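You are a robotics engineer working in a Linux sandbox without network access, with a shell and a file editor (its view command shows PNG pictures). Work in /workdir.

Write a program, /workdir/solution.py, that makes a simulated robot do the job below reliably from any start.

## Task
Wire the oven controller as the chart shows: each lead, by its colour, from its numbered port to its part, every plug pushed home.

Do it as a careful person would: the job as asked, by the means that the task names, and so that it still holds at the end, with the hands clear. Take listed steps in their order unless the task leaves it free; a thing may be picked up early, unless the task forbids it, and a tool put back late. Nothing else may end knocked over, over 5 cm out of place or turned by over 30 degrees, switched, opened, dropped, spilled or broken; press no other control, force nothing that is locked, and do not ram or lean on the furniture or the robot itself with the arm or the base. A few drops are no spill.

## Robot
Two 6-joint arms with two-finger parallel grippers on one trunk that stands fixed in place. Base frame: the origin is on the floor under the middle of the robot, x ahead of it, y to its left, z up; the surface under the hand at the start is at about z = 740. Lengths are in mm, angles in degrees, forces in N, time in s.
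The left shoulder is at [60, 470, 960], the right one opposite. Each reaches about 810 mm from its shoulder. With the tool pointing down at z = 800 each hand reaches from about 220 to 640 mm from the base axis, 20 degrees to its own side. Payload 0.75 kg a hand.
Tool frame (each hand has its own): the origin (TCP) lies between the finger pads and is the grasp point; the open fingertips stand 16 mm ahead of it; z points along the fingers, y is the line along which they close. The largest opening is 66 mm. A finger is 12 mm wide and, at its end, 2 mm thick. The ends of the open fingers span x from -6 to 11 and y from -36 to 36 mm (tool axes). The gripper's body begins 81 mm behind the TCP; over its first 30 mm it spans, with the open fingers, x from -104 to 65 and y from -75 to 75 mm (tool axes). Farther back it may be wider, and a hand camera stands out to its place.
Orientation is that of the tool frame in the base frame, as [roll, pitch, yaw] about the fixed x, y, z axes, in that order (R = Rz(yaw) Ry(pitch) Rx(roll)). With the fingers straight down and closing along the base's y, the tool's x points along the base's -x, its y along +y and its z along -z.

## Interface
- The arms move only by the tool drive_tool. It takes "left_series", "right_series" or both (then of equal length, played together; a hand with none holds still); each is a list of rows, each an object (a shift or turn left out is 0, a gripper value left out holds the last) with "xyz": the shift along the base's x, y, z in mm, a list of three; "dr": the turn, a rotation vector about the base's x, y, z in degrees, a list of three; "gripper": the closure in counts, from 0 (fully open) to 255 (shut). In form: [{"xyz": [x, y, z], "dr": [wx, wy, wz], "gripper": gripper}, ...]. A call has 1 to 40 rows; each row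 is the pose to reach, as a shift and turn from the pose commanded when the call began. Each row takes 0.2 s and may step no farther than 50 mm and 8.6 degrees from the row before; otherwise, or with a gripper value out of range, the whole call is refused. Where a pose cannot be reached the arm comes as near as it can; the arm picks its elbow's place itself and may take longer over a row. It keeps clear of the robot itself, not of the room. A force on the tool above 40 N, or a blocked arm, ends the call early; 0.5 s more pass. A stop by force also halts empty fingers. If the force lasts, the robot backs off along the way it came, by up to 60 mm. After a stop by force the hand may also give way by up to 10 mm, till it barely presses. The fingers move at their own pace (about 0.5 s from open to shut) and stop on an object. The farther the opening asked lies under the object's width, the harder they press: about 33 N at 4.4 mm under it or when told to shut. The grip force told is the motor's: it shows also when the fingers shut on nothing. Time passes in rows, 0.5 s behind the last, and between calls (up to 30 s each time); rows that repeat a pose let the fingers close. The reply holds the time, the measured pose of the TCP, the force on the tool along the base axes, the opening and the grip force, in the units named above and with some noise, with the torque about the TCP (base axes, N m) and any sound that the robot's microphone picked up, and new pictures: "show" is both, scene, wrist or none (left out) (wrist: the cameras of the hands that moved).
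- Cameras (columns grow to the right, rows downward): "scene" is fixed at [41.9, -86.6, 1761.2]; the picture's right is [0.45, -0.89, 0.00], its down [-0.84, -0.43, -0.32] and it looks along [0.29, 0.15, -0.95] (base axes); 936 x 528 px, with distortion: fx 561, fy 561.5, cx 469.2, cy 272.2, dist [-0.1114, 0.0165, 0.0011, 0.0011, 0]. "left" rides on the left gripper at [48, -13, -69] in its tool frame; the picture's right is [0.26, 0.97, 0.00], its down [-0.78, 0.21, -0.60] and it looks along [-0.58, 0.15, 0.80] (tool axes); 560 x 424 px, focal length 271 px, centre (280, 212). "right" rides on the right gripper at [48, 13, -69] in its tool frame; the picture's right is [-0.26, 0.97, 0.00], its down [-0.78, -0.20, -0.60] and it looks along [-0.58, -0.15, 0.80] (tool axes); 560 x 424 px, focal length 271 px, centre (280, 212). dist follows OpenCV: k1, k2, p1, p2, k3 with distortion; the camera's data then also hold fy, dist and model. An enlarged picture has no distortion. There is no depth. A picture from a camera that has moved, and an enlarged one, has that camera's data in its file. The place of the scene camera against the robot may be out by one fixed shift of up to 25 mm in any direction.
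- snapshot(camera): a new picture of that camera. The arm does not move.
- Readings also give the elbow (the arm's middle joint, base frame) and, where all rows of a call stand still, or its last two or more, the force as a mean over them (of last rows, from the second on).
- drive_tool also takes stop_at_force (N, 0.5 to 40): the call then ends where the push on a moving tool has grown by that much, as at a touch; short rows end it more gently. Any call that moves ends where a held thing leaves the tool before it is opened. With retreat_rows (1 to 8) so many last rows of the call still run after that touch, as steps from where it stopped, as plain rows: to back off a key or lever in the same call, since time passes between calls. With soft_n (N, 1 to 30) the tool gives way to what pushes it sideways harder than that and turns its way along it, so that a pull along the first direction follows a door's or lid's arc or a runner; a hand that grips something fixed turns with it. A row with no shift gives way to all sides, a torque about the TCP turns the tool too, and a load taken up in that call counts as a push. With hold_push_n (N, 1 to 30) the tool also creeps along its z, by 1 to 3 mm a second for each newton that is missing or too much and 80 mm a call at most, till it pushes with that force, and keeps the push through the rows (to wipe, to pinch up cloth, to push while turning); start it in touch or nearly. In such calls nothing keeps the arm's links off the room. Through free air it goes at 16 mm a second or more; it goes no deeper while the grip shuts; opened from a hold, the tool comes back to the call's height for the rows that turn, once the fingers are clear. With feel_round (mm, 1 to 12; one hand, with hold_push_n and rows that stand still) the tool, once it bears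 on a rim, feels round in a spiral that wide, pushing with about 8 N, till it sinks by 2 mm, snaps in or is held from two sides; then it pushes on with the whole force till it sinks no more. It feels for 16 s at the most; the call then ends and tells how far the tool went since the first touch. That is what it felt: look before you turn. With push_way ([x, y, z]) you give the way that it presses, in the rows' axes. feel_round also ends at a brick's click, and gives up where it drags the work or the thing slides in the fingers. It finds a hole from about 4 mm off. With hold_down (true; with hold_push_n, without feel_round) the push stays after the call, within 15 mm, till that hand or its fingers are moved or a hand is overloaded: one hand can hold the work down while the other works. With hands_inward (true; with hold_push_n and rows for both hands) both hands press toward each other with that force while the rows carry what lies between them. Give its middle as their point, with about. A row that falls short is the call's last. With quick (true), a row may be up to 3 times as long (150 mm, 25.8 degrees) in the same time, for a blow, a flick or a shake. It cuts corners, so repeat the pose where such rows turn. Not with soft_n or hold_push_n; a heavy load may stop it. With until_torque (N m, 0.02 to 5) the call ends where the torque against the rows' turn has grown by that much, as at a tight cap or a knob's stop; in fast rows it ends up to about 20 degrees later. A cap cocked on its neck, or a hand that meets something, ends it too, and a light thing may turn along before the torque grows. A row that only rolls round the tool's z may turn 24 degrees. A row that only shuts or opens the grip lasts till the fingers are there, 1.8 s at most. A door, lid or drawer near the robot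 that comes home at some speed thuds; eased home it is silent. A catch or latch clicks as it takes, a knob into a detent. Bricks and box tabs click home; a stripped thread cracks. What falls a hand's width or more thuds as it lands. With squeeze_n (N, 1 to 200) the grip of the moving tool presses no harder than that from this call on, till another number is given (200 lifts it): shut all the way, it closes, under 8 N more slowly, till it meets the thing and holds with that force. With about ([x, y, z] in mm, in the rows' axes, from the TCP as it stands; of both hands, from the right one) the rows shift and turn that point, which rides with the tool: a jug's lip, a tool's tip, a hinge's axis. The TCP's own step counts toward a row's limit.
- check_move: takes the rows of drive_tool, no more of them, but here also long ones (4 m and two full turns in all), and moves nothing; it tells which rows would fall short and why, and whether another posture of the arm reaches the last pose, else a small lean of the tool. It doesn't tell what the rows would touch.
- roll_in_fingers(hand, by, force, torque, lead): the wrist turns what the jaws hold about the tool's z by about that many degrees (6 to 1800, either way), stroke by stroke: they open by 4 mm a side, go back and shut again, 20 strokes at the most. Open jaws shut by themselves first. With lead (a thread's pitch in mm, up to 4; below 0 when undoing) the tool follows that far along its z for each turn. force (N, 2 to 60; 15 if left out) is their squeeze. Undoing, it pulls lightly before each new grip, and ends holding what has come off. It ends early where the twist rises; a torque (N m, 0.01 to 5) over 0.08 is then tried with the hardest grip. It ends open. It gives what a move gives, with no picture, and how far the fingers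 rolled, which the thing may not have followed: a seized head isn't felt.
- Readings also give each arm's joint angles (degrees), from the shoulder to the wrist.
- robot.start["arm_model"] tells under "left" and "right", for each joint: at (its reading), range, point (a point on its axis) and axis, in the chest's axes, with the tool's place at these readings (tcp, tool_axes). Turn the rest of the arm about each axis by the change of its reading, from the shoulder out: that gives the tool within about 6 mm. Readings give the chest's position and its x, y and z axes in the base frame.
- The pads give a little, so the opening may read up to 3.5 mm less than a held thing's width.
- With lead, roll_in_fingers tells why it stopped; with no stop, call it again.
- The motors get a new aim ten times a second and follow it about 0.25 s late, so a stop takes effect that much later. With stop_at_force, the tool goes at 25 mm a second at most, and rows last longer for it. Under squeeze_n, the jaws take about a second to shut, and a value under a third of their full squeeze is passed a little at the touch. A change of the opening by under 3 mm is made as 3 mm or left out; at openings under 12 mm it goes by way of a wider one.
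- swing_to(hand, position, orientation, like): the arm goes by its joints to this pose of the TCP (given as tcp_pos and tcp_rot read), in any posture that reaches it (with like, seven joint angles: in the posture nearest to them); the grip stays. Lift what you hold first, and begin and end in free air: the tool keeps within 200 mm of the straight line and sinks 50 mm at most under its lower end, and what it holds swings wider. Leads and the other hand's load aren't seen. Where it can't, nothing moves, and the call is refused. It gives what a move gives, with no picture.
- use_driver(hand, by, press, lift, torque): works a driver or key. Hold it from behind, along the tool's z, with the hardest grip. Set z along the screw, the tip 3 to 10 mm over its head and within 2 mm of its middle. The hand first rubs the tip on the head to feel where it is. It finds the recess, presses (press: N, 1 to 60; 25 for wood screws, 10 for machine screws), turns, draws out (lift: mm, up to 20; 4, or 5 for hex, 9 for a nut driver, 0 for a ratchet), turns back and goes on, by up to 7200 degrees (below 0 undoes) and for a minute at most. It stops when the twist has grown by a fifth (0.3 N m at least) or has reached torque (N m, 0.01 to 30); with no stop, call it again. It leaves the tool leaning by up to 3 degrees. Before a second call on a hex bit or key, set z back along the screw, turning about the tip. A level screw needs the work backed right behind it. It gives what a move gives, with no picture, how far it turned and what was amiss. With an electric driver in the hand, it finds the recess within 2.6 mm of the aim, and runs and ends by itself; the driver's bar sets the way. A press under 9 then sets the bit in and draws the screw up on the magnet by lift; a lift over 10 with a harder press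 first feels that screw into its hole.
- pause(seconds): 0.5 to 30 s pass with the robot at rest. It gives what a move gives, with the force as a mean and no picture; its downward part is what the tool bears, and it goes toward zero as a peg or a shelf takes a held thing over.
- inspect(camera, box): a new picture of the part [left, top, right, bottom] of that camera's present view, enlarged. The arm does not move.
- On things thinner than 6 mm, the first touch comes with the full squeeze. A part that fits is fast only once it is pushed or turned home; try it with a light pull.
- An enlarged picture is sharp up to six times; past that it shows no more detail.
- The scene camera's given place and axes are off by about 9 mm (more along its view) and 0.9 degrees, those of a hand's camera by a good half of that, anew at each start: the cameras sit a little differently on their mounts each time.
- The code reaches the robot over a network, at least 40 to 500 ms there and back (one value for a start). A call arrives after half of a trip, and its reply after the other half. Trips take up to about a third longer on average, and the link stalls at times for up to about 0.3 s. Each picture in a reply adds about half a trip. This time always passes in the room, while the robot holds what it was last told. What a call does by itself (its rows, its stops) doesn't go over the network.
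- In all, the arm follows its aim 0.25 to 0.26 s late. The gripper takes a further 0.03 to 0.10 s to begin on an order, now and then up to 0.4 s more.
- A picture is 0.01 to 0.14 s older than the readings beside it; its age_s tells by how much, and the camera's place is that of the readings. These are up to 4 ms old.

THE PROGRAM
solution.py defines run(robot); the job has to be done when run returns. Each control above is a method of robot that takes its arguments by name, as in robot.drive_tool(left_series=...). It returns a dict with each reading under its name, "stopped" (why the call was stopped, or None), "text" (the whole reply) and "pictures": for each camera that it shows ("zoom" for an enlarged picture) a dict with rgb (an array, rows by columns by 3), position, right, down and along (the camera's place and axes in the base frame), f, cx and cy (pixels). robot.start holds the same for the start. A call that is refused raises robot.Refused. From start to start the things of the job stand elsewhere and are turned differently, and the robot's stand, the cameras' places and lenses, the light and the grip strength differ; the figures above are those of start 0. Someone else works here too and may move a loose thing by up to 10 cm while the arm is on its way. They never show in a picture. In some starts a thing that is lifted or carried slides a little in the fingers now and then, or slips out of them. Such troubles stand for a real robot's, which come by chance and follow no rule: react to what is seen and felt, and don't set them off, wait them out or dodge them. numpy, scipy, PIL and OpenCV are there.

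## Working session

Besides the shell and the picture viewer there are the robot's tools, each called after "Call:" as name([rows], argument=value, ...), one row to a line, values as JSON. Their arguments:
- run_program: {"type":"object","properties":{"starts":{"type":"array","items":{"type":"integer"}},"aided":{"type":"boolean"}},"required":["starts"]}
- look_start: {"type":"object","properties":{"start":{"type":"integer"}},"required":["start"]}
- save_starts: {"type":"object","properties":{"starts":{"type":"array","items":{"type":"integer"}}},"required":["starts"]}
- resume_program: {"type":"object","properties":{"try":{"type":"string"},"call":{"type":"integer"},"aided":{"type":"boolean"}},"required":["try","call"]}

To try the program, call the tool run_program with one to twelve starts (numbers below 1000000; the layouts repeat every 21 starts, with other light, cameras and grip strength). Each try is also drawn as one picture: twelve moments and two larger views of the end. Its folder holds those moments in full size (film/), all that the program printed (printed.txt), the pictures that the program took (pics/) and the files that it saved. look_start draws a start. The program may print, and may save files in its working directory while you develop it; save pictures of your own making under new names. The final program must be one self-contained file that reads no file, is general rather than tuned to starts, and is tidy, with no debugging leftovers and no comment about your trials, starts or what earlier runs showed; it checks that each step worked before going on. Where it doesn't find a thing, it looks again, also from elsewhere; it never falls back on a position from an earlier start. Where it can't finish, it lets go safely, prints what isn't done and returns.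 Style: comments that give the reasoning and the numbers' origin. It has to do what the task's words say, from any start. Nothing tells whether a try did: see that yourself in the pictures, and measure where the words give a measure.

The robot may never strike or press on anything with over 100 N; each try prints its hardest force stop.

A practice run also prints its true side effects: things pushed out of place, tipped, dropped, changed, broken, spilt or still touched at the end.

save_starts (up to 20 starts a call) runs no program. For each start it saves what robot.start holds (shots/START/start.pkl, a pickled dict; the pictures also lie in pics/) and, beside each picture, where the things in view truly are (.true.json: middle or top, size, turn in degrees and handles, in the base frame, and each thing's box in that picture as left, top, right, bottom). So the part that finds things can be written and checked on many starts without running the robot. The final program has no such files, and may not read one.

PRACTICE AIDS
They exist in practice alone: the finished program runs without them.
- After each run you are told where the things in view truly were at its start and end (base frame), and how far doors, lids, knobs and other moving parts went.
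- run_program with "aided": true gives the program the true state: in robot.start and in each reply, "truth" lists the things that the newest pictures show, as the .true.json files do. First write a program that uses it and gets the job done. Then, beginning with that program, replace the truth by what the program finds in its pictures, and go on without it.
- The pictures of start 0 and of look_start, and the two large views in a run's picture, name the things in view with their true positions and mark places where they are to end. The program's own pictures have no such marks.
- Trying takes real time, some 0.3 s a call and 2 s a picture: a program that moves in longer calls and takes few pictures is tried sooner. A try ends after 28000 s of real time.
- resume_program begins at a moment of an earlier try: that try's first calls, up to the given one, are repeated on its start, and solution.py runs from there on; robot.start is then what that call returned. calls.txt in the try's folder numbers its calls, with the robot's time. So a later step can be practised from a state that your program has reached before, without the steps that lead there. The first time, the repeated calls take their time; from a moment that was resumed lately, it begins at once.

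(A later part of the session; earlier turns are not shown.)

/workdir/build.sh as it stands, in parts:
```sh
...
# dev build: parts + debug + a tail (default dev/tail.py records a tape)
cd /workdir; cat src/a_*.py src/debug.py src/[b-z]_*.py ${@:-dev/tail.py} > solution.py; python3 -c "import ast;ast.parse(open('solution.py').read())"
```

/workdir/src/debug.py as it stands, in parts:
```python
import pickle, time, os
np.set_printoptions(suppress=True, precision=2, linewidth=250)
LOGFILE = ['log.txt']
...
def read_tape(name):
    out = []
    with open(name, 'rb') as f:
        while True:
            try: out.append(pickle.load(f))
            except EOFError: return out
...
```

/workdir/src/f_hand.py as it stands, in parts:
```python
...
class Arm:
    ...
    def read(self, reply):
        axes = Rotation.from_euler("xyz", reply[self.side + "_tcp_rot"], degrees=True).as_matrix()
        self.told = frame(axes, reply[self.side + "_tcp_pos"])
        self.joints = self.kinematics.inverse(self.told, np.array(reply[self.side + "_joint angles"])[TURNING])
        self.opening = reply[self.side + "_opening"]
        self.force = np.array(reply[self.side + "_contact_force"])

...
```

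Call:
run_program(starts=[0,3,11,1,4,7], aided=true)

```text
start 0: the program crashed; ended at 46 s after 36 calls; force stops 0; side effects: none; picture: runs/012_start0/film.png
truly, at the start (base frame, mm): red lead middle [321.0, 249.0, 744.0]; red plug middle [454.0, 271.0, 747.0], turned -90.0 degrees; red plug middle [443.0, 219.0, 747.0], turned -91.0 degrees; white lead middle [277.0, 137.0, 744.0]; white plug middle [406.0, 162.0, 747.0], turned -88.0 degrees; white plug middle [407.0, 108.0, 747.0], turned -93.0 degrees; blue lead middle [330.0, -5.0, 743.0]; blue plug middle [455.0, -54.0, 747.0], turned -118.0 degrees; blue plug middle [423.0, -89.0, 747.0], turned -123.0 degrees; yellow lead middle [301.0, -227.0, 743.0]; yellow plug middle [413.0, -156.0, 747.0], turned -69.0 degrees; yellow plug middle [432.0, -204.0, 747.0], turned -69.0 degrees; green lead middle [283.0, -357.0, 743.0]; green plug middle [382.0, -271.0, 747.0], turned -60.0 degrees; green plug middle [407.0, -316.0, 747.0], turned -60.0 degrees
truly, at the end (base frame, mm): red lead middle [319.0, 220.0, 744.0]; red plug middle [454.0, 272.0, 747.0], turned -81.0 degrees; red plug middle [436.0, 218.0, 747.0], turned -75.0 degrees; white lead middle [251.0, 73.0, 744.0]; white plug middle [413.0, 164.0, 747.0], turned -71.0 degrees; white plug middle [299.0, -106.0, 747.0], turned -155.0 degrees; blue lead middle [330.0, -5.0, 743.0]; blue plug middle [455.0, -54.0, 747.0], turned -118.0 degrees; blue plug middle [423.0, -89.0, 747.0], turned -123.0 degrees; yellow lead middle [301.0, -227.0, 743.0]; yellow plug middle [413.0, -156.0, 747.0], turned -69.0 degrees; yellow plug middle [432.0, -204.0, 747.0], turned -69.0 degrees; green lead middle [283.0, -357.0,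 743.0]; green plug middle [382.0, -271.0, 747.0], turned -60.0 degrees; green plug middle [407.0, -316.0, 747.0], turned -60.0 degrees
Trying again: the left hand was held back
Trying again: the left hand was held back
Trying again: the left hand was held back
Trying again: the left hand was held back
Trying again: the left hand was held back
Trying again: the left hand was held back
Trying again: the left hand was held back
Trying again: the left hand was held back
Trying again: the left hand was held back
Traceback (most recent call last):
  File "solution.py", line 1630, in run
    plain_run(Tape(robot))
    ~~~~~~~~~^^^^^^^^^^^^^
  File "solution.py", line 1624, in run
    job.use(None)
    ~~~~~~~^^^^^^
  File "solution.py", line 1352, in use
    other.travel(inv(other.calibration.board()) @ hand_pose(place))
    ~~~~~~~~~~~~^^^^^^^^^^^^^^^^^^^^^^^^^^^^^^^^^^^^^^^^^^^^^^^^^^^
  File "solution.py", line 1062, in travel
    self.go(*way, goal, pace=45, opening=opening)
    ~~~~~~~^^^^^^^^^^^^^^^^^^^^^^^^^^^^^^^^^^^^^^
  File "solution.py", line 1024, in go
    raise Trouble(f"the {self.side} hand was held back")
<run_path>.Trouble: the left hand was held back

start 3: the program ran to its end; ended at 1126 s after 855 calls; force stops 8, the hardest at 40 N; side effects: none; picture: runs/012_start3/film.png
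truly, at the start (base frame, mm): red lead middle [323.0, 383.0, 743.0]; red plug middle [453.0, 390.0, 747.0], turned -98.0 degrees; red plug middle [446.0, 339.0, 747.0], turned -98.0 degrees; white lead middle [321.0, 132.0, 743.0]; white plug middle [423.0, 207.0, 747.0], turned -62.0 degrees; white plug middle [452.0, 171.0, 747.0], turned -67.0 degrees; blue lead middle [281.0, 3.0, 743.0]; blue plug middle [407.0, -4.0, 747.0], turned -106.0 degrees; blue plug middle [402.0, -57.0, 747.0], turned -106.0 degrees; yellow lead middle [323.0, -122.0, 743.0]; yellow plug middle [454.0, -144.0, 747.0], turned -111.0 degrees; yellow plug middle [435.0, -192.0, 747.0], turned -111.0 degrees; green lead middle [306.0, -307.0, 743.0]; green plug middle [436.0, -307.0, 747.0], turned -102.0 degrees; green plug middle [426.0, -358.0, 747.0], turned -102.0 degrees
truly, at the end (base frame, mm): red lead middle [385.0, -112.0, 759.0]; red plug middle [480.0, 20.0, 780.0], turned -90.0 degrees; red plug middle [490.0, -280.0, 780.0], turned -90.0 degrees; white lead middle [317.0, 89.0, 745.0]; white plug middle [301.0, -87.0, 747.0], turned 0.0 degrees; white plug middle [461.0, 75.0, 747.0], turned 87.0 degrees; blue lead middle [381.0, -34.0, 754.0]; blue plug middle [490.0, 100.0, 780.0], turned -91.0 degrees; blue plug middle [491.0, -175.0, 780.0], turned -90.0 degrees; yellow lead middle [362.0, 93.0, 755.0]; yellow plug middle [491.0, 205.0, 780.0], turned -90.0 degrees; yellow plug middle [480.0, -20.0, 780.0], turned -90.0 degrees; green lead middle [399.0, 153.0, 767.0]; green plug middle [491.0, 330.0, 780.0], turned -90.0 degrees; green plug middle [491.0, 60.0, 780.0], turned -89.0 degrees
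Trying again: the plug in port 4 does not go home
Trying again: the plug in port 3 does not go home
Trying again: the white plug does not sit well in the fingers
Trying again: the white plug does not sit well in the fingers
Trying again: the white plug does not enter port 5
Trying again: the fingers closed to 0.0 mm, not on the white barrel
Trying again: the fingers closed to 0.0 mm, not on the white barrel
Trying again: the fingers closed to 0.0 mm, not on the white barrel
Trying again: the fingers closed to 0.0 mm, not on the white barrel
6 home

start 11: the program crashed; ended at 511 s after 413 calls; force stops 2, the hardest at 40 N; side effects: none; picture: runs/012_start11/film.png
truly, at the start (base frame, mm): red lead middle [323.0, 230.0, 743.0]; red plug middle [423.0, 314.0, 747.0], turned -62.0 degrees; red plug middle [449.0, 269.0, 747.0], turned -62.0 degrees; white lead middle [312.0, 176.0, 745.0]; white plug middle [440.0, 145.0, 747.0], turned -114.0 degrees; white plug middle [421.0, 99.0, 747.0], turned -110.0 degrees; blue lead middle [324.0, 9.0, 743.0]; blue plug middle [447.0, -34.0, 747.0], turned -121.0 degrees; blue plug middle [421.0, -78.0, 747.0], turned -121.0 degrees; yellow lead middle [301.0, -144.0, 743.0]; yellow plug middle [430.0, -172.0, 747.0], turned -113.0 degrees; yellow plug middle [410.0, -219.0, 747.0], turned -113.0 degrees; green lead middle [314.0, -292.0, 743.0]; green plug middle [444.0, -301.0, 747.0], turned -105.0 degrees; green plug middle [431.0, -351.0, 747.0], turned -105.0 degrees
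truly, at the end (base frame, mm): red lead middle [323.0, 230.0, 743.0]; red plug middle [423.0, 314.0, 747.0], turned -62.0 degrees; red plug middle [449.0, 269.0, 747.0], turned -62.0 degrees; white lead middle [384.0, -211.0, 756.0]; white plug middle [491.0, -60.0, 780.0], turned -90.0 degrees; white plug middle [491.0, -375.0, 780.0], turned -90.0 degrees; blue lead middle [371.0, -39.0, 759.0]; blue plug middle [480.0, 100.0, 780.0], turned -91.0 degrees; blue plug middle [490.0, -175.0, 780.0], turned -90.0 degrees; yellow lead middle [383.0, 62.0, 757.0]; yellow plug middle [491.0, 205.0, 780.0], turned -90.0 degrees; yellow plug middle [490.0, -20.0, 780.0], turned -90.0 degrees; green lead middle [314.0, -292.0, 743.0]; green plug middle [444.0, -301.0, 747.0], turned -105.0 degrees; green plug middle [431.0, -351.0, 747.0], turned -105.0 degrees
Trying again: the white plug does not sit well in the fingers
Trying again: the right hand was held back
Trying again: the right hand was held back
Trying again: the right hand was held back
Trying again: the right hand was held back
Trying again: the right hand was held back
Trying again: the right hand was held back
Trying again: the right hand was held back
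Trying again: the right hand was held back
Traceback (most recent call last):
  File "solution.py", line 1630, in run
    plain_run(Tape(robot))
    ~~~~~~~~~^^^^^^^^^^^^^
  File "solution.py", line 1624, in run
    job.use(None)
    ~~~~~~~^^^^^^
  File "solution.py", line 1352, in use
    other.travel(inv(other.calibration.board()) @ hand_pose(place))
    ~~~~~~~~~~~~^^^^^^^^^^^^^^^^^^^^^^^^^^^^^^^^^^^^^^^^^^^^^^^^^^^
  File "solution.py", line 1062, in travel
    self.go(*way, goal, pace=45, opening=opening)
    ~~~~~~~^^^^^^^^^^^^^^^^^^^^^^^^^^^^^^^^^^^^^^
  File "solution.py", line 1024, in go
    raise Trouble(f"the {self.side} hand was held back")
<run_path>.Trouble: the right hand was held back

start 1: the program crashed; ended at 1315 s after 861 calls; force stops 0; side effects: none; picture: runs/012_start1/film.png
truly, at the start (base frame, mm): red lead middle [347.0, 305.0, 743.0]; red plug middle [445.0, 387.0, 747.0], turned -60.0 degrees; red plug middle [473.0, 345.0, 747.0], turned -67.0 degrees; white lead middle [313.0, 191.0, 744.0]; white plug middle [437.0, 203.0, 747.0], turned -99.0 degrees; white plug middle [448.0, 149.0, 747.0], turned -96.0 degrees; blue lead middle [334.0, 25.0, 743.0]; blue plug middle [462.0, 54.0, 747.0], turned -88.0 degrees; blue plug middle [463.0, 3.0, 747.0], turned -88.0 degrees; yellow lead middle [320.0, -138.0, 744.0]; yellow plug middle [430.0, -63.0, 747.0], turned -67.0 degrees; yellow plug middle [450.0, -110.0, 747.0], turned -67.0 degrees; green lead middle [339.0, -228.0, 744.0]; green plug middle [470.0, -238.0, 747.0], turned -107.0 degrees; green plug middle [455.0, -288.0, 747.0], turned -107.0 degrees; wiring chart middle [803.0, 213.0, 873.0], turned -86.0 degrees
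truly, at the end (base frame, mm): red lead middle [430.0, -23.0, 760.0]; red plug middle [540.0, 120.0, 780.0], turned -90.0 degrees; red plug middle [540.0, -180.0, 780.0], turned -90.0 degrees; white lead middle [434.0, -106.0, 758.0]; white plug middle [541.0, 40.0, 780.0], turned -90.0 degrees; white plug middle [540.0, -275.0, 780.0], turned -90.0 degrees; blue lead middle [429.0, 48.0, 760.0]; blue plug middle [541.0, 200.0, 780.0], turned -90.0 degrees; blue plug middle [540.0, -75.0, 780.0], turned -90.0 degrees; yellow lead middle [476.0, 246.0, 769.0]; yellow plug middle [541.0, 80.0, 780.0], turned -91.0 degrees; green lead middle [477.0, 319.0, 767.0]; green plug middle [541.0, 430.0, 780.0], turned -90.0 degrees; green plug middle [541.0, 160.0, 780.0], turned -90.0 degrees; wiring chart middle [803.0, 213.0, 873.0], turned -86.0 degrees
Trying again: the right hand was held back
Trying again: the right hand was held back
Trying again: the right hand was held back
Trying again: the right hand was held back
Trying again: the left hand was held back
Trying again: the left hand was held back
Traceback (most recent call last):
  File "solution.py", line 1630, in run
    plain_run(Tape(robot))
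    ~~~~~~~~~^^^^^^^^^^^^^
  File "solution.py", line 1623, in run
    job.wire()
    ~~~~~~~~^^
  File "solution.py", line 1596, in wire
    self.work()
    ~~~~~~~~~^^
  File "solution.py", line 1604, in work
    self.check_all()
    ~~~~~~~~~~~~~~^^
  File "solution.py", line 1572, in check_all
    top = self.secure(socket, self.nearest_arm(SOCKETS[socket]), top if near else None)
  File "solution.py", line 1546, in secure
    standing = None if top is None else self.standing_out(top, socket)
                                        ~~~~~~~~~~~~~~~~~^^^^^^^^^^^^^
  File "solution.py", line 1538, in standing_out
    plug = find_barrel(top.view, top.camera, self.wired[socket], in_line(socket, HOME - 4), (9, 0.8, 1.5),
  File "solution.py", line 785, in find_barrel
    (x, z, pitch), _ = search(contrast, spread, [(1, 3000), (0.25, 800), (0.08, 400)])
                       ~~~~~~^^^^^^^^^^^^^^^^^^^^^^^^^^^^^^^^^^^^^^^^^^^^^^^^^^^^^^^^^
  File "solution.py", line 290, in search
    scores = np.concatenate([score(part) for part in np.array_split(x, 1 + len(x) // 500)])
                             ~~~~~^^^^^^
  File "solution.py", line 781, in contrast
    outside, inside = (sample(soft, view.pixels_for(local, changes, points + way * outward))
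    ^^^^^^^^^^^^^^^
  File "solution.py", line 781, in <genexpr>
    outside, inside = (sample(soft, view.pixels_for(local, changes, points + way * outward))
                       ~~~~~~^^^^^^^^^^^^^^^^^^^^^^^^^^^^^^^^^^^^^^^^^^^^^^^^^^^^^^^^^^^^^^^
  File "solution.py", line 149, in sample
    flat = np.float32(uv).reshape(-1, uv.shape[-2], 2)
ValueError: cannot reshape array of size 0 into shape (0,2)

start 4: the program crashed; ended at 887 s after 788 calls; force stops 6, the hardest at 40 N; side effects: none; picture: runs/012_start4/film.png
truly, at the start (base frame, mm): red lead middle [340.0, 336.0, 743.0]; red plug middle [461.0, 287.0, 747.0], turned -124.0 degrees; red plug middle [433.0, 244.0, 747.0], turned -124.0 degrees; white lead middle [293.0, 125.0, 743.0]; white plug middle [424.0, 108.0, 747.0], turned -108.0 degrees; white plug middle [408.0, 59.0, 747.0], turned -108.0 degrees; blue lead middle [298.0, -126.0, 743.0]; blue plug middle [399.0, -45.0, 747.0], turned -62.0 degrees; blue plug middle [424.0, -90.0, 747.0], turned -61.0 degrees; yellow lead middle [291.0, -230.0, 744.0]; yellow plug middle [419.0, -185.0, 747.0], turned -84.0 degrees; yellow plug middle [421.0, -243.0, 747.0], turned -82.0 degrees; green lead middle [325.0, -363.0, 743.0]; green plug middle [448.0, -316.0, 747.0], turned -78.0 degrees; green plug middle [454.0, -369.0, 747.0], turned -83.0 degrees
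truly, at the end (base frame, mm): red lead middle [381.0, -123.0, 759.0]; red plug middle [491.0, -280.0, 780.0], turned -90.0 degrees; white lead middle [388.0, -209.0, 754.0]; white plug middle [491.0, -375.0, 780.0], turned -89.0 degrees; blue lead middle [377.0, -43.0, 757.0]; yellow lead middle [368.0, 92.0, 755.0]; green lead middle [375.0, 191.0, 758.0]; green plug middle [491.0, 330.0, 780.0], turned -90.0 degrees
Trying again: the left hand was held back
Trying again: neither hand can get at the white plugs
Trying again: neither hand can get at the white plugs
Trying again: neither hand can get at the white plugs
Trying again: the right hand was held back
Traceback (most recent call last):
  File "solution.py", line 1630, in run
    plain_run(Tape(robot))
    ~~~~~~~~~^^^^^^^^^^^^^
  File "solution.py", line 1623, in run
    job.wire()
    ~~~~~~~~^^
  File "solution.py", line 1596, in wire
    self.work()
    ~~~~~~~~~^^
  File "solution.py", line 1604, in work
    self.check_all()
    ~~~~~~~~~~~~~~^^
  File "solution.py", line 1572, in check_all
    top = self.secure(socket, self.nearest_arm(SOCKETS[socket]), top if near else None)
  File "solution.py", line 1546, in secure
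    standing = None if top is None else self.standing_out(top, socket)
                                        ~~~~~~~~~~~~~~~~~^^^^^^^^^^^^^
  File "solution.py", line 1538, in standing_out
    plug = find_barrel(top.view, top.camera, self.wired[socket], in_line(socket, HOME - 4), (9, 0.8, 1.5),
  File "solution.py", line 785, in find_barrel
    (x, z, pitch), _ = search(contrast, spread, [(1, 3000), (0.25, 800), (0.08, 400)])
                       ~~~~~~^^^^^^^^^^^^^^^^^^^^^^^^^^^^^^^^^^^^^^^^^^^^^^^^^^^^^^^^^
  File "solution.py", line 290, in search
    scores = np.concatenate([score(part) for part in np.array_split(x, 1 + len(x) // 500)])
                             ~~~~~^^^^^^
  File "solution.py", line 781, in contrast
    outside, inside = (sample(soft, view.pixels_for(local, changes, points + way * outward))
    ^^^^^^^^^^^^^^^
  File "solution.py", line 781, in <genexpr>
    outside, inside = (sample(soft, view.pixels_for(local, changes, points + way * outward))
                       ~~~~~~^^^^^^^^^^^^^^^^^^^^^^^^^^^^^^^^^^^^^^^^^^^^^^^^^^^^^^^^^^^^^^^
  File "solution.py", line 149, in sample
    flat = np.float32(uv).reshape(-1, uv.shape[-2], 2)
ValueError: cannot reshape array of size 0 into shape (0,2)

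start 7: the program crashed; ended at 575 s after 481 calls; force stops 4, the hardest at 40 N; side effects: none; picture: runs/012_start7/film.png
truly, at the start (base frame, mm): red lead middle [317.0, 230.0, 743.0]; red plug middle [413.0, 319.0, 747.0], turned -58.0 degrees; red plug middle [440.0, 275.0, 747.0], turned -58.0 degrees; white lead middle [299.0, 86.0, 744.0]; white plug middle [402.0, 170.0, 747.0], turned -62.0 degrees; white plug middle [426.0, 124.0, 747.0], turned -61.0 degrees; blue lead middle [264.0, 104.0, 744.0]; blue plug middle [390.0, 57.0, 747.0], turned -121.0 degrees; blue plug middle [357.0, 19.0, 747.0], turned -121.0 degrees; yellow lead middle [322.0, -140.0, 743.0]; yellow plug middle [451.0, -169.0, 747.0], turned -114.0 degrees; yellow plug middle [430.0, -216.0, 747.0], turned -114.0 degrees; green lead middle [293.0, -333.0, 743.0]; green plug middle [414.0, -285.0, 747.0], turned -80.0 degrees; green plug middle [423.0, -336.0, 747.0], turned -80.0 degrees
truly, at the end (base frame, mm): red lead middle [314.0, 82.0, 752.0]; red plug middle [491.0, 20.0, 780.0], turned -90.0 degrees; red plug middle [326.0, 12.0, 755.0], turned -110.0 degrees; white lead middle [320.0, -15.0, 754.0]; white plug middle [481.0, -60.0, 780.0], turned -90.0 degrees; white plug middle [385.0, -29.0, 747.0], turned 43.0 degrees; blue lead middle [377.0, -42.0, 761.0]; blue plug middle [491.0, 100.0, 780.0], turned -90.0 degrees; blue plug middle [491.0, -175.0, 780.0], turned -90.0 degrees; yellow lead middle [369.0, 82.0, 757.0]; yellow plug middle [490.0, 205.0, 780.0], turned -90.0 degrees; yellow plug middle [490.0, -20.0, 780.0], turned -90.0 degrees; green lead middle [230.0, -68.0, 743.0]; green plug middle [315.0, 94.0, 748.0],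 turned -54.0 degrees; green plug middle [352.0, -230.0, 747.0], turned -147.0 degrees
Trying again: the plug in port 5 does not go home
Trying again: neither hand can get at the white plugs
Trying again: neither hand can get at the white plugs
Trying again: the fingers closed to 0.0 mm, not on the blue barrel
Trying again: the right hand was held back
Trying again: the right hand was held back
Trying again: the right hand was held back
Trying again: the right hand was held back
Trying again: the right hand was held back
Traceback (most recent call last):
  File "solution.py", line 1630, in run
    plain_run(Tape(robot))
    ~~~~~~~~~^^^^^^^^^^^^^
  File "solution.py", line 1624, in run
    job.use(None)
    ~~~~~~~^^^^^^
  File "solution.py", line 1352, in use
    other.travel(inv(other.calibration.board()) @ hand_pose(place))
    ~~~~~~~~~~~~^^^^^^^^^^^^^^^^^^^^^^^^^^^^^^^^^^^^^^^^^^^^^^^^^^^
  File "solution.py", line 1062, in travel
    self.go(*way, goal, pace=45, opening=opening)
    ~~~~~~~^^^^^^^^^^^^^^^^^^^^^^^^^^^^^^^^^^^^^^
  File "solution.py", line 1024, in go
    raise Trouble(f"the {self.side} hand was held back")
<run_path>.Trouble: the right hand was held back
```

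```bash
cd /workdir; grep -n -E "MOVE|TROUBLE" runs/012_start0/log.txt | head; grep -n -B12 -A8 -m1 TROUBLE runs/012_start0/log.txt | cut -c1-260
```

```text
39:[10 10s] MOVE white [-96.81  89.45  -3.42] left (30, 0) [-200. -116.  -25.] 5.49 None
50:[12 12s] MOVE white [-97.35  88.85  -3.22] left (30, 0) [-200. -116.  -25.] 5.48 None
79:[27 33s] TROUBLE the left hand was held back
82:[28 36s] TROUBLE the left hand was held back
85:[29 37s] TROUBLE the left hand was held back
86:[29 37s] MOVE yellow [ -89.85 -179.39   19.63] right (20, 0) [-200.   12.   25.] 4.71 None
89:[30 38s] TROUBLE the left hand was held back
90:[30 38s] MOVE yellow [ -89.85 -179.39   19.63] right (20, 0) [-200.   12.   25.] 4.71 None
93:[31 40s] TROUBLE the left hand was held back
94:[31 40s] MOVE yellow [ -89.85 -179.39   19.63] right (20, 0) [-200.   12.   25.] 4.71 None
67-[21 24s] picture left 716
68-[21 24s] barrel white [ -4.34  -4.05 -19.71] [ 1.22  0.74 -0.46  2.39 -0.93] 35 0.59
69-[22 26s] send left 5 [-204.25 -113.6    31.68] q [ 78.  51.  82. -82.  31. 121.] lag [ 0.81  1.72 -0.1  -6.95  2.41  6.78] F [ 2.4 -4.1  2.6] 12.5 
70-[22 26s]    miss [ 0.79  2.34  0.45  1.83 -2.86  6.5 ]
71-[23 27s] send left 1 [-203.96 -113.86   31.98] q [ 78.  51.  82. -83.  31. 122.] lag [ 0.81  1.71 -0.26 -5.93  2.43  6.16] F [ 1.5 -1.8  4.2] 22.6 
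72-[24 28s] send left 3 [-207.43 -105.74   25.29] q [ 78.  50.  84. -83.  31. 122.] lag [ 1.63 -6.55  2.98  0.81  3.37 -0.3 ] F [  4.7 -14.9  -8.2] 22.6 
73-[24 28s]    miss [  1.33   0.4    0.28   8.93  -0.78 -44.61]
74-[25 31s] send left 14 [-224.19  -41.13   68.54] q [68. 46. 68. -4. 65.  1.] lag [ 0.76 -5.57  2.62 -1.21 -0.25  1.88] F [-8.7 19.9  1. ] 65.5 
75-[25 31s]    miss [  6.32   1.53   0.97   3.25   8.3  -51.46]
76-[26 32s] send left 1 [-224.08  -41.24   68.65] q [68. 46. 68. -4. 65.  1.] lag [ 0.8  -5.59  2.68 -1.32 -0.3   1.87] F [-7.3 17.4  1.2] 65.5 
77-[27 33s] send left 3 [-222.52  -34.69   69.66] q [68. 49. 62. -5. 74.  2.] lag [ 0.67 -6.87  2.89 -1.32 -0.28  1.72] F [-6. 13. -3.] 65.5 
78-[27 33s]    miss [  5.62   1.04   0.96   2.08   6.18 -43.98]
79:[27 33s] TROUBLE the left hand was held back
80-[28 36s] send left 14 [-194.6   416.53  183.22] q [ 10. -12. 131.  -4.  67.  12.] lag [ 0.3  -7.02 -1.78 -1.16  5.56  0.66] F [10.3 -2.8 -2. ] 65.5 
81-[28 36s]    miss [  2.07   5.05   1.6   -0.02   3.12 -37.24]
82-[28 36s] TROUBLE the left hand was held back
83-[29 37s] send left 2 [-195.76  416.99  184.75] q [ 10. -12. 131.  -4.  67.  11.] lag [ 0.52 -6.66 -2.54 -1.38  5.18  1.  ] F [ 2.8 -1.3 -6.3] 65.5 
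84-[29 37s]    miss [  1.86   5.14   1.59  -1.18   3.57 -35.71]
85-[29 37s] TROUBLE the left hand was held back
86-[29 37s] MOVE yellow [ -89.85 -179.39   19.63] right (20, 0) [-200.   12.   25.] 4.71 None
87-[30 38s] send left 2 [-195.58  416.69  185.55] q [ 10. -12. 131.  -4.  67.  12.] lag [ 0.68 -6.49 -2.52 -1.35  5.18  0.9 ] F [ 2.6  0.9 -7.1] 65.5 
```

```bash
cd /workdir; cat dev/pics.py dev/push.py dev/replay.py; cat > dev/txt.py <<'E'
import sys,pickle
exec(open('src/debug.py').read().replace('np.set_printoptions','(lambda **k:0)'))
T=read_tape(f'runs/{sys.argv[1]}/tape.pkl')
for c in sys.argv[2:]:
    n,kw,r=T[int(c)]
    print(c,n,{k:(len(v),v[-1]) if isinstance(v,list) else v for k,v in kw.items()}); print('  ',' | '.join(l for l in r['text'].split('\n') if not any(w in l for w in ('chest','truth','picture')))[:900])
E
python3 dev/txt.py 012_start0 26 27 28
```

```text
# pics.py run cols scale call... : montage of tape pictures (nearest picture at or after the call), hand pictures turned upright
import sys,pickle,cv2,numpy as np; sys.path.insert(0,'.'); from lib0 import stream
T=stream(sys.argv[1]+'/tape.pkl'); cols,sc=int(sys.argv[2]),float(sys.argv[3]); ims=[]
for n in map(int,sys.argv[4:]):
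    while not T[n][2]['pictures']: n+=1
    k,p=next(iter(T[n][2]['pictures'].items())); im=cv2.imdecode(p['rgb'],1)[...,::-1]
    if k!='scene': im=im[::-1,::-1]
    im=cv2.resize(np.ascontiguousarray(im),(int(560*sc),int(560*sc*im.shape[0]/im.shape[1])),interpolation=cv2.INTER_CUBIC if sc*560>im.shape[1] else cv2.INTER_AREA)
    cv2.putText(im,f'{n} {k}',(5,15),0,.5,(0,255,255),1); ims.append(im)
H=max(i.shape[0] for i in ims);W=ims[0].shape[1]; M=np.zeros(((len(ims)+cols-1)//cols*H,cols*W,3),np.uint8)
for k,i in enumerate(ims): M[k//cols*H:k//cols*H+i.shape[0],k%cols*W:k%cols*W+W]=i
cv2.imwrite('tmp/m.png',M)
import sys,re
for fn in sys.argv[1:]:
    L=open(fn+'/log.txt').read().split('\n'); last=''
    for l in L:
        if ' send ' in l: last=l
        if 'entry' in l or 'seat' in l or 'TROUBLE' in l: print('\n'+l[:100],end=' ')
        if 'PUSH' in l:
            m=re.search(r'PUSH (\S+) \[\s*(\S+)\s+(\S+)\s+(\S+)\s*\] (\S+) (\S+)',l); F=re.search(r'F \[\s*(\S+)\s+(\S+)\s+(\S+)\s*\]',last)
            print(f"{float(m[2]):.0f}/{float(m[1]):.0f}/{-float(F[1]):.0f}"+('*' if m[6]!='None' else '')+('!' if 'stopped' in last else ''),end=' ')
# usage: replay(run) -> runs that run's own solution.py on its tape, with hooks
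import sys,pickle,numpy as np
def load(run, own=True):
    G={'__name__':'sol'}; exec(open(f'{run}/solution.py' if own else '/workdir/solution.py').read(),G); G['LOGFILE'][0]=None
    return G
def play(G, run, upto=None):
    try: G['plain_run'](G['Tape'](None, f'{run}/tape.pkl', upto))
    except G['TapeEnd'] as e: print('tape end', e)
    except Exception as e: print('crash', repr(e))
26 drive_tool {'left_series': (1, {'xyz': [0.0, 0.0, 0.0], 'dr': [0.0, 0.0, 0.0], 'gripper': 2})}
   time_s: 31.8 | left_tcp_pos: [272.3, -22.3, 807.1] | left_tcp_rot: [176.3, 1.3, 111.4] | left_contact_force: [-7.3, 17.4, 1.2] | left_mean force: [-7.95, 18.22, 1.08] | left_torque: [-0.25, -0.14, -0.04] | left_opening: 65.5 | left_grasp_force: 0.1 | left_joint angles: [68.1, 45.8, 0.0, 67.8, -4.1, 65.2, 1.1] | left_elbow: [156.0, 232.0, 1125.9] | right_tcp_pos: [265.8, -328.4, 979.2] | right_tcp_rot: [174.9, -1.9, 176.5] | right_contact_force: [3.9, 1.6, -0.9] | right_mean force: [4.29, 1.99, -0.88] | right_torque: [0.01, 0.1, 0.02] | right_opening: 66.0 | right_grasp_force: 0.0 | right_joint angles: [30.3, -19.3, 0.0, 125.8, 5.6, 72.4, 32.3] | right_elbow: [22.9, -492.2, 1263.1] | left joints allow a turn about the tool's z of: [170.0, -170.0]
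27 drive_tool {'left_series': (3, {'xyz': [4.322312824253061, 5.386251715368559, 12.344199200150001], 'dr': [4.606046630323823, 0.32457058395452104, 1.6114833911133786]})}
   time_s: 33.0 | left_tcp_pos: [274.5, -15.7, 808.4] | left_tcp_rot: [174.9, -4.2, 112.8] | left_contact_force: [-6.0, 13.0, -3.0] | left_torque: [-0.3, -0.02, -0.03] | left_opening: 65.5 | left_grasp_force: 0.0 | left_joint angles: [68.1, 48.8, 0.0, 62.0, -5.3, 73.7, 2.3] | left_elbow: [159.0, 224.0, 1113.0] | right_tcp_pos: [265.8, -328.5, 979.2] | right_tcp_rot: [174.9, -1.9, 176.5] | right_contact_force: [4.4, 1.8, -0.7] | right_torque: [0.02, 0.05, -0.02] | right_opening: 66.0 | right_grasp_force: 0.1 | right_joint angles: [30.3, -19.3, 0.0, 125.8, 5.6, 72.4, 32.3] | right_elbow: [22.9, -492.2, 1263.1] | left joints allow a turn about the tool's z of: [170.0, -170.0]
28 drive_tool {'left_series': (14, {'xyz': [20.290218928891704, 462.10802986682586, 102.20060028751345], 'dr': [0.18547472433456397, 1.8698994886927431, 66.70077762844606]})}
   time_s: 36.4 | left_tcp_pos: [299.8, 439.9, 921.9] | left_tcp_rot: [175.2, -4.8, 179.8] | left_contact_force: [10.3, -2.8, -2.0] | left_torque: [0.02, -0.26, -0.02] | left_opening: 65.5 | left_grasp_force: 0.0 | left_joint angles: [10.4, -11.5, 0.0, 130.6, -4.2, 66.6, 11.8] | left_elbow: [58.1, 470.0, 1266.1] | right_tcp_pos: [265.4, -328.4, 979.2] | right_tcp_rot: [174.9, -1.8, 176.5] | right_contact_force: [3.9, 2.6, -0.3] | right_torque: [-0.04, 0.03, 0.01] | right_opening: 66.0 | right_grasp_force: 0.1 | right_joint angles: [30.3, -19.4, 0.0, 125.8, 5.6, 72.4, 32.3] | right_elbow: [22.9, -492.2, 1263.1] | left joints allow a turn about the tool's z of: [180.0, -160.0]
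```

```bash
cd /workdir; sed -i 's/\[:900\]/[:2000]/; s/for w in (.chest.,.truth.,.picture.)/for w in ("chest","truth","picture","elbow","torque","grasp","allow")+(("right_",) if "left_series" in kw else ("left_",))/' dev/txt.py; python3 dev/txt.py 012_start0 20 22 23 24 25; sed -n 58,68p runs/012_start0/log.txt | cut -c1-250
```

```text
20 drive_tool {'left_series': (12, {'xyz': [-106.44049098010674, -193.91689931515543, 18.54988797742044], 'dr': [-8.487495499800396, 3.1112987362945486, -21.800017535029284]})}
   time_s: 24.4 | left_tcp_pos: [286.4, -91.9, 776.4] | left_tcp_rot: [-171.2, 30.7, 157.2] | left_contact_force: [0.0, 0.9, 2.8] | left_opening: 12.5 | left_joint angles: [73.6, 49.0, 0.0, 74.6, -32.2, 33.5, 71.9]
22 drive_tool {'left_series': (5, {'xyz': [-3.2391509881776983, -7.000324355321936, -7.80782737534264], 'dr': [-11.206905185461636, -19.27936252399495, 0.4779625339321657]})}
   time_s: 26.0 | left_tcp_pos: [284.2, -101.4, 773.3] | left_tcp_rot: [-166.6, 49.3, 160.7] | left_contact_force: [2.4, -4.1, 2.6] | left_opening: 12.5 | left_joint angles: [78.1, 50.6, 0.0, 82.3, -82.3, 31.0, 121.4] | left hand out of reach, approached as far as the arm can: row 4 (row 4: the arm would meet the robot's body; short by 2.0 mm and 3.0 degrees)
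23 drive_tool {'left_series': (1, {'xyz': [0.0, 0.0, 0.0], 'dr': [0.0, 0.0, 0.0], 'gripper': 170})}
   time_s: 26.8 | left_tcp_pos: [284.4, -101.7, 773.6] | left_tcp_rot: [-166.7, 49.7, 160.3] | left_contact_force: [1.5, -1.8, 4.2] | left_mean force: [1.53, -3.97, 3.31] | left_opening: 22.6 | left_joint angles: [78.1, 50.6, 0.0, 82.5, -83.3, 31.0, 122.0]
24 drive_tool {'left_series': (3, {'xyz': [-10.528593478156154, 9.659198223370254, 51.94507225186351], 'dr': [-0.10397909241710668, 0.6784112627643218, 0.870857676455753]})}
   time_s: 27.6 | left_tcp_pos: [281.1, -93.6, 766.9] | left_tcp_rot: [-168.4, 48.9, 159.3] | left_contact_force: [4.7, -14.9, -8.2] | left_opening: 22.6 | left_joint angles: [78.4, 50.5, 0.0, 83.9, -82.6, 31.4, 121.8] | left hand out of reach, approached as far as the arm can: row 1 (row 1: the arm would meet the robot's body; short by 19.0 mm and 0.0 degrees)
25 drive_tool {'left_series': (14, {'xyz': [-4.415797835344506, 70.18494009457802, 26.55945312943777], 'dr': [45.32201990630199, 23.116035665424338, -38.04121756093759], 'gripper': 0})}
   time_s: 31.0 | left_tcp_pos: [272.2, -22.2, 807.0] | left_tcp_rot: [176.2, 1.3, 111.3] | left_contact_force: [-8.7, 19.9, 1.0] | left_opening: 65.5 | left_joint angles: [68.1, 45.8, 0.0, 67.8, -4.1, 65.2, 1.1]
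[16 18s] send left 4 [-102.97   91.99   33.27] q [ 58.  36. 102. -50.  33.  92.] lag [ 0.09  1.27 -1.81  0.15  0.59  0.18] F [-6.3  9.8  5.3] 0.0 
[16 18s]    miss [ 0.1   0.38  0.07 -0.22  0.66 -0.66]
[17 19s] send left 1 [-102.15   91.45   33.95] q [ 58.  36. 102. -51.  33.  93.] lag [ 0.06  1.27 -1.75  0.65  0.58 -0.16] F [-5.5  9.2  4.4] 28.1 
[18 20s] send left 2 [-101.2    89.13   19.48] q [ 58.  38. 101. -53.  32.  95.] lag [ 0.27  1.2  -1.69  0.8   0.77 -0.34] F [-4.8  8.1  5.8] 28.1 
[18 20s]    miss [-0.15 -0.15 -0.    1.65 -0.21  0.05]
[19 21s] send left 1 [-101.37   88.31   19.35] q [ 58.  38. 101. -54.  32.  96.] lag [ 0.1   1.11 -1.69  1.45  0.75 -1.16] F [-4.2  9.7  5.9] 12.5 
[19 21s] at grasp [-0.24 -0.44  0.06  1.57 -1.08  0.46] 12.5
[20 24s] send left 12 [-205.64 -107.38   36.3 ] q [ 74.  49.  75. -32.  34.  72.] lag [ 0.04  0.92 -1.77  0.77  0.88 -0.65] F [0.  0.9 2.8] 12.5 
[20 24s]    miss [ 0.75  0.34  0.15 -1.75  4.53 -7.71]
[21 24s] picture left 716
[21 24s] barrel white [ -4.34  -4.05 -19.71] [ 1.22  0.74 -0.46  2.39 -0.93] 35 0.59
```

```bash
cd /workdir; cat > dev/reach.py <<'E'
import sys,pickle,re
exec(open('src/debug.py').read().replace('np.set_printoptions','(lambda **k:0)'))
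for run in sys.argv[1:]:
    k=0
    for c,(n,kw,r) in enumerate(read_tape(f'{run}/tape.pkl')):
        for l in r['text'].split('\n'):
            if ('reach' in l or 'stopped' in l or ('heard' in l and 'snap' not in l)) and 'truth' not in l:
                s='left' if 'left_series' in kw else 'right'
                k+=1
                if k<14: print(run[-8:],c,l[:170],r[s+'_tcp_pos'],r[s+'_tcp_rot'])
E
python3 dev/reach.py runs/012_start*
```

```text
2_start0 22 left hand out of reach, approached as far as the arm can: row 4 (row 4: the arm would meet the robot's body; short by 2.0 mm and 3.0 degrees) [284.2, -101.4, 773.3] [-166.6, 49.3, 160.7]
2_start0 24 left hand out of reach, approached as far as the arm can: row 1 (row 1: the arm would meet the robot's body; short by 19.0 mm and 0.0 degrees) [281.1, -93.6, 766.9] [-168.4, 48.9, 159.3]
_start11 89 stopped in row 2 (left hand): the force on the tool passed its limit at 40 N (the readings are from after the stop); the commanded pose is now the measured one [466.1, -57.3, 789.0] [-158.5, 23.3, -170.6]
_start11 402 stopped in row 2 (right hand): the force on the tool passed its limit at 40 N (the readings are from after the stop); the commanded pose is now the measured one [467.2, 94.9, 787.3] [149.3, 30.8, 163.6]
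2_start3 75 stopped in row 2 (right hand): the force on the tool passed its limit at 40 N (the readings are from after the stop); the commanded pose is now the measured one [474.8, -32.7, 788.9] [163.9, 26.3, 169.8]
2_start3 93 stopped in row 2 (right hand): the force on the tool passed its limit at 40 N (the readings are from after the stop); the commanded pose is now the measured one [452.0, -27.8, 789.1] [172.1, 17.1, 174.8]
2_start3 107 stopped in row 2 (right hand): the force on the tool passed its limit at 40 N (the readings are from after the stop); the commanded pose is now the measured one [451.8, -28.1, 789.0] [172.7, 17.0, 175.2]
2_start3 120 stopped in row 2 (right hand): the force on the tool passed its limit at 40 N (the readings are from after the stop); the commanded pose is now the measured one [452.1, -27.6, 787.9] [172.8, 16.6, 175.4]
2_start3 152 left hand out of reach, approached as far as the arm can: row 5 (row 5: the arm would meet the robot's body; short by 10.0 mm and 0.0 degrees) [256.7, -3.2, 766.9] [179.1, 22.4, -155.9]
2_start3 463 stopped in row 2 (left hand): the force on the tool passed its limit at 40 N (the readings are from after the stop); the commanded pose is now the measured one [469.5, 27.9, 792.3] [-171.2, 26.0, -171.8]
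2_start3 479 stopped in row 2 (left hand): the force on the tool passed its limit at 40 N (the readings are from after the stop); the commanded pose is now the measured one [450.2, 25.2, 789.2] [-171.2, 16.5, -174.0]
2_start3 493 stopped in row 2 (left hand): the force on the tool passed its limit at 40 N (the readings are from after the stop); the commanded pose is now the measured one [450.6, 24.8, 790.0] [-171.5, 16.4, -174.0]
2_start3 506 stopped in row 2 (left hand): the force on the tool passed its limit at 40 N (the readings are from after the stop); the commanded pose is now the measured one [450.2, 25.2, 789.3] [-171.8, 15.9, -174.7]
2_start4 200 stopped in row 2 (left hand): the force on the tool passed its limit at 40 N (the readings are from after the stop); the commanded pose is now the measured one [472.5, -47.9, 789.6] [-159.5, 15.7, -173.2]
2_start4 220 stopped in row 2 (right hand): the force on the tool passed its limit at 40 N (the readings are from after the stop); the commanded pose is now the measured one [448.5, -58.7, 789.1] [177.1, 18.4, 174.5]
2_start4 335 stopped in row 2 (right hand): the force on the tool passed its limit at 40 N (the readings are from after the stop); the commanded pose is now the measured one [466.9, 93.1, 792.5] [146.9, 21.8, 160.7]
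2_start4 354 stopped in row 2 (left hand): the force on the tool passed its limit at 40 N (the readings are from after the stop); the commanded pose is now the measured one [452.0, 106.9, 790.2] [178.9, 17.3, -178.8]
2_start4 370 stopped in row 2 (left hand): the force on the tool passed its limit at 40 N (the readings are from after the stop); the commanded pose is now the measured one [462.6, 107.8, 788.9] [178.8, 17.6, -179.0]
2_start4 619 stopped in row 2 (right hand): the force on the tool passed its limit at 40 N (the readings are from after the stop); the commanded pose is now the measured one [462.7, 55.2, 795.1] [155.9, 14.2, 168.6]
2_start7 66 stopped in row 2 (left hand): the force on the tool passed its limit at 40 N (the readings are from after the stop); the commanded pose is now the measured one [462.5, -65.8, 797.9] [-155.0, 28.7, -169.1]
2_start7 84 stopped in row 2 (right hand): the force on the tool passed its limit at 40 N (the readings are from after the stop); the commanded pose is now the measured one [443.1, -46.3, 788.4] [177.5, 22.9, 179.6]
2_start7 99 stopped in row 2 (right hand): the force on the tool passed its limit at 40 N (the readings are from after the stop); the commanded pose is now the measured one [442.6, -46.7, 789.7] [179.1, 22.3, -179.3]
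2_start7 112 stopped in row 2 (right hand): the force on the tool passed its limit at 40 N (the readings are from after the stop); the commanded pose is now the measured one [443.5, -46.1, 791.7] [179.1, 21.8, -179.5]
2_start7 473 right hand out of reach, approached as far as the arm can: row 4 (row 4: the arm would meet the robot's body; short by 13.0 mm and 0.0 degrees) [262.1, 43.9, 759.7] [177.4, 22.0, 160.5]
```

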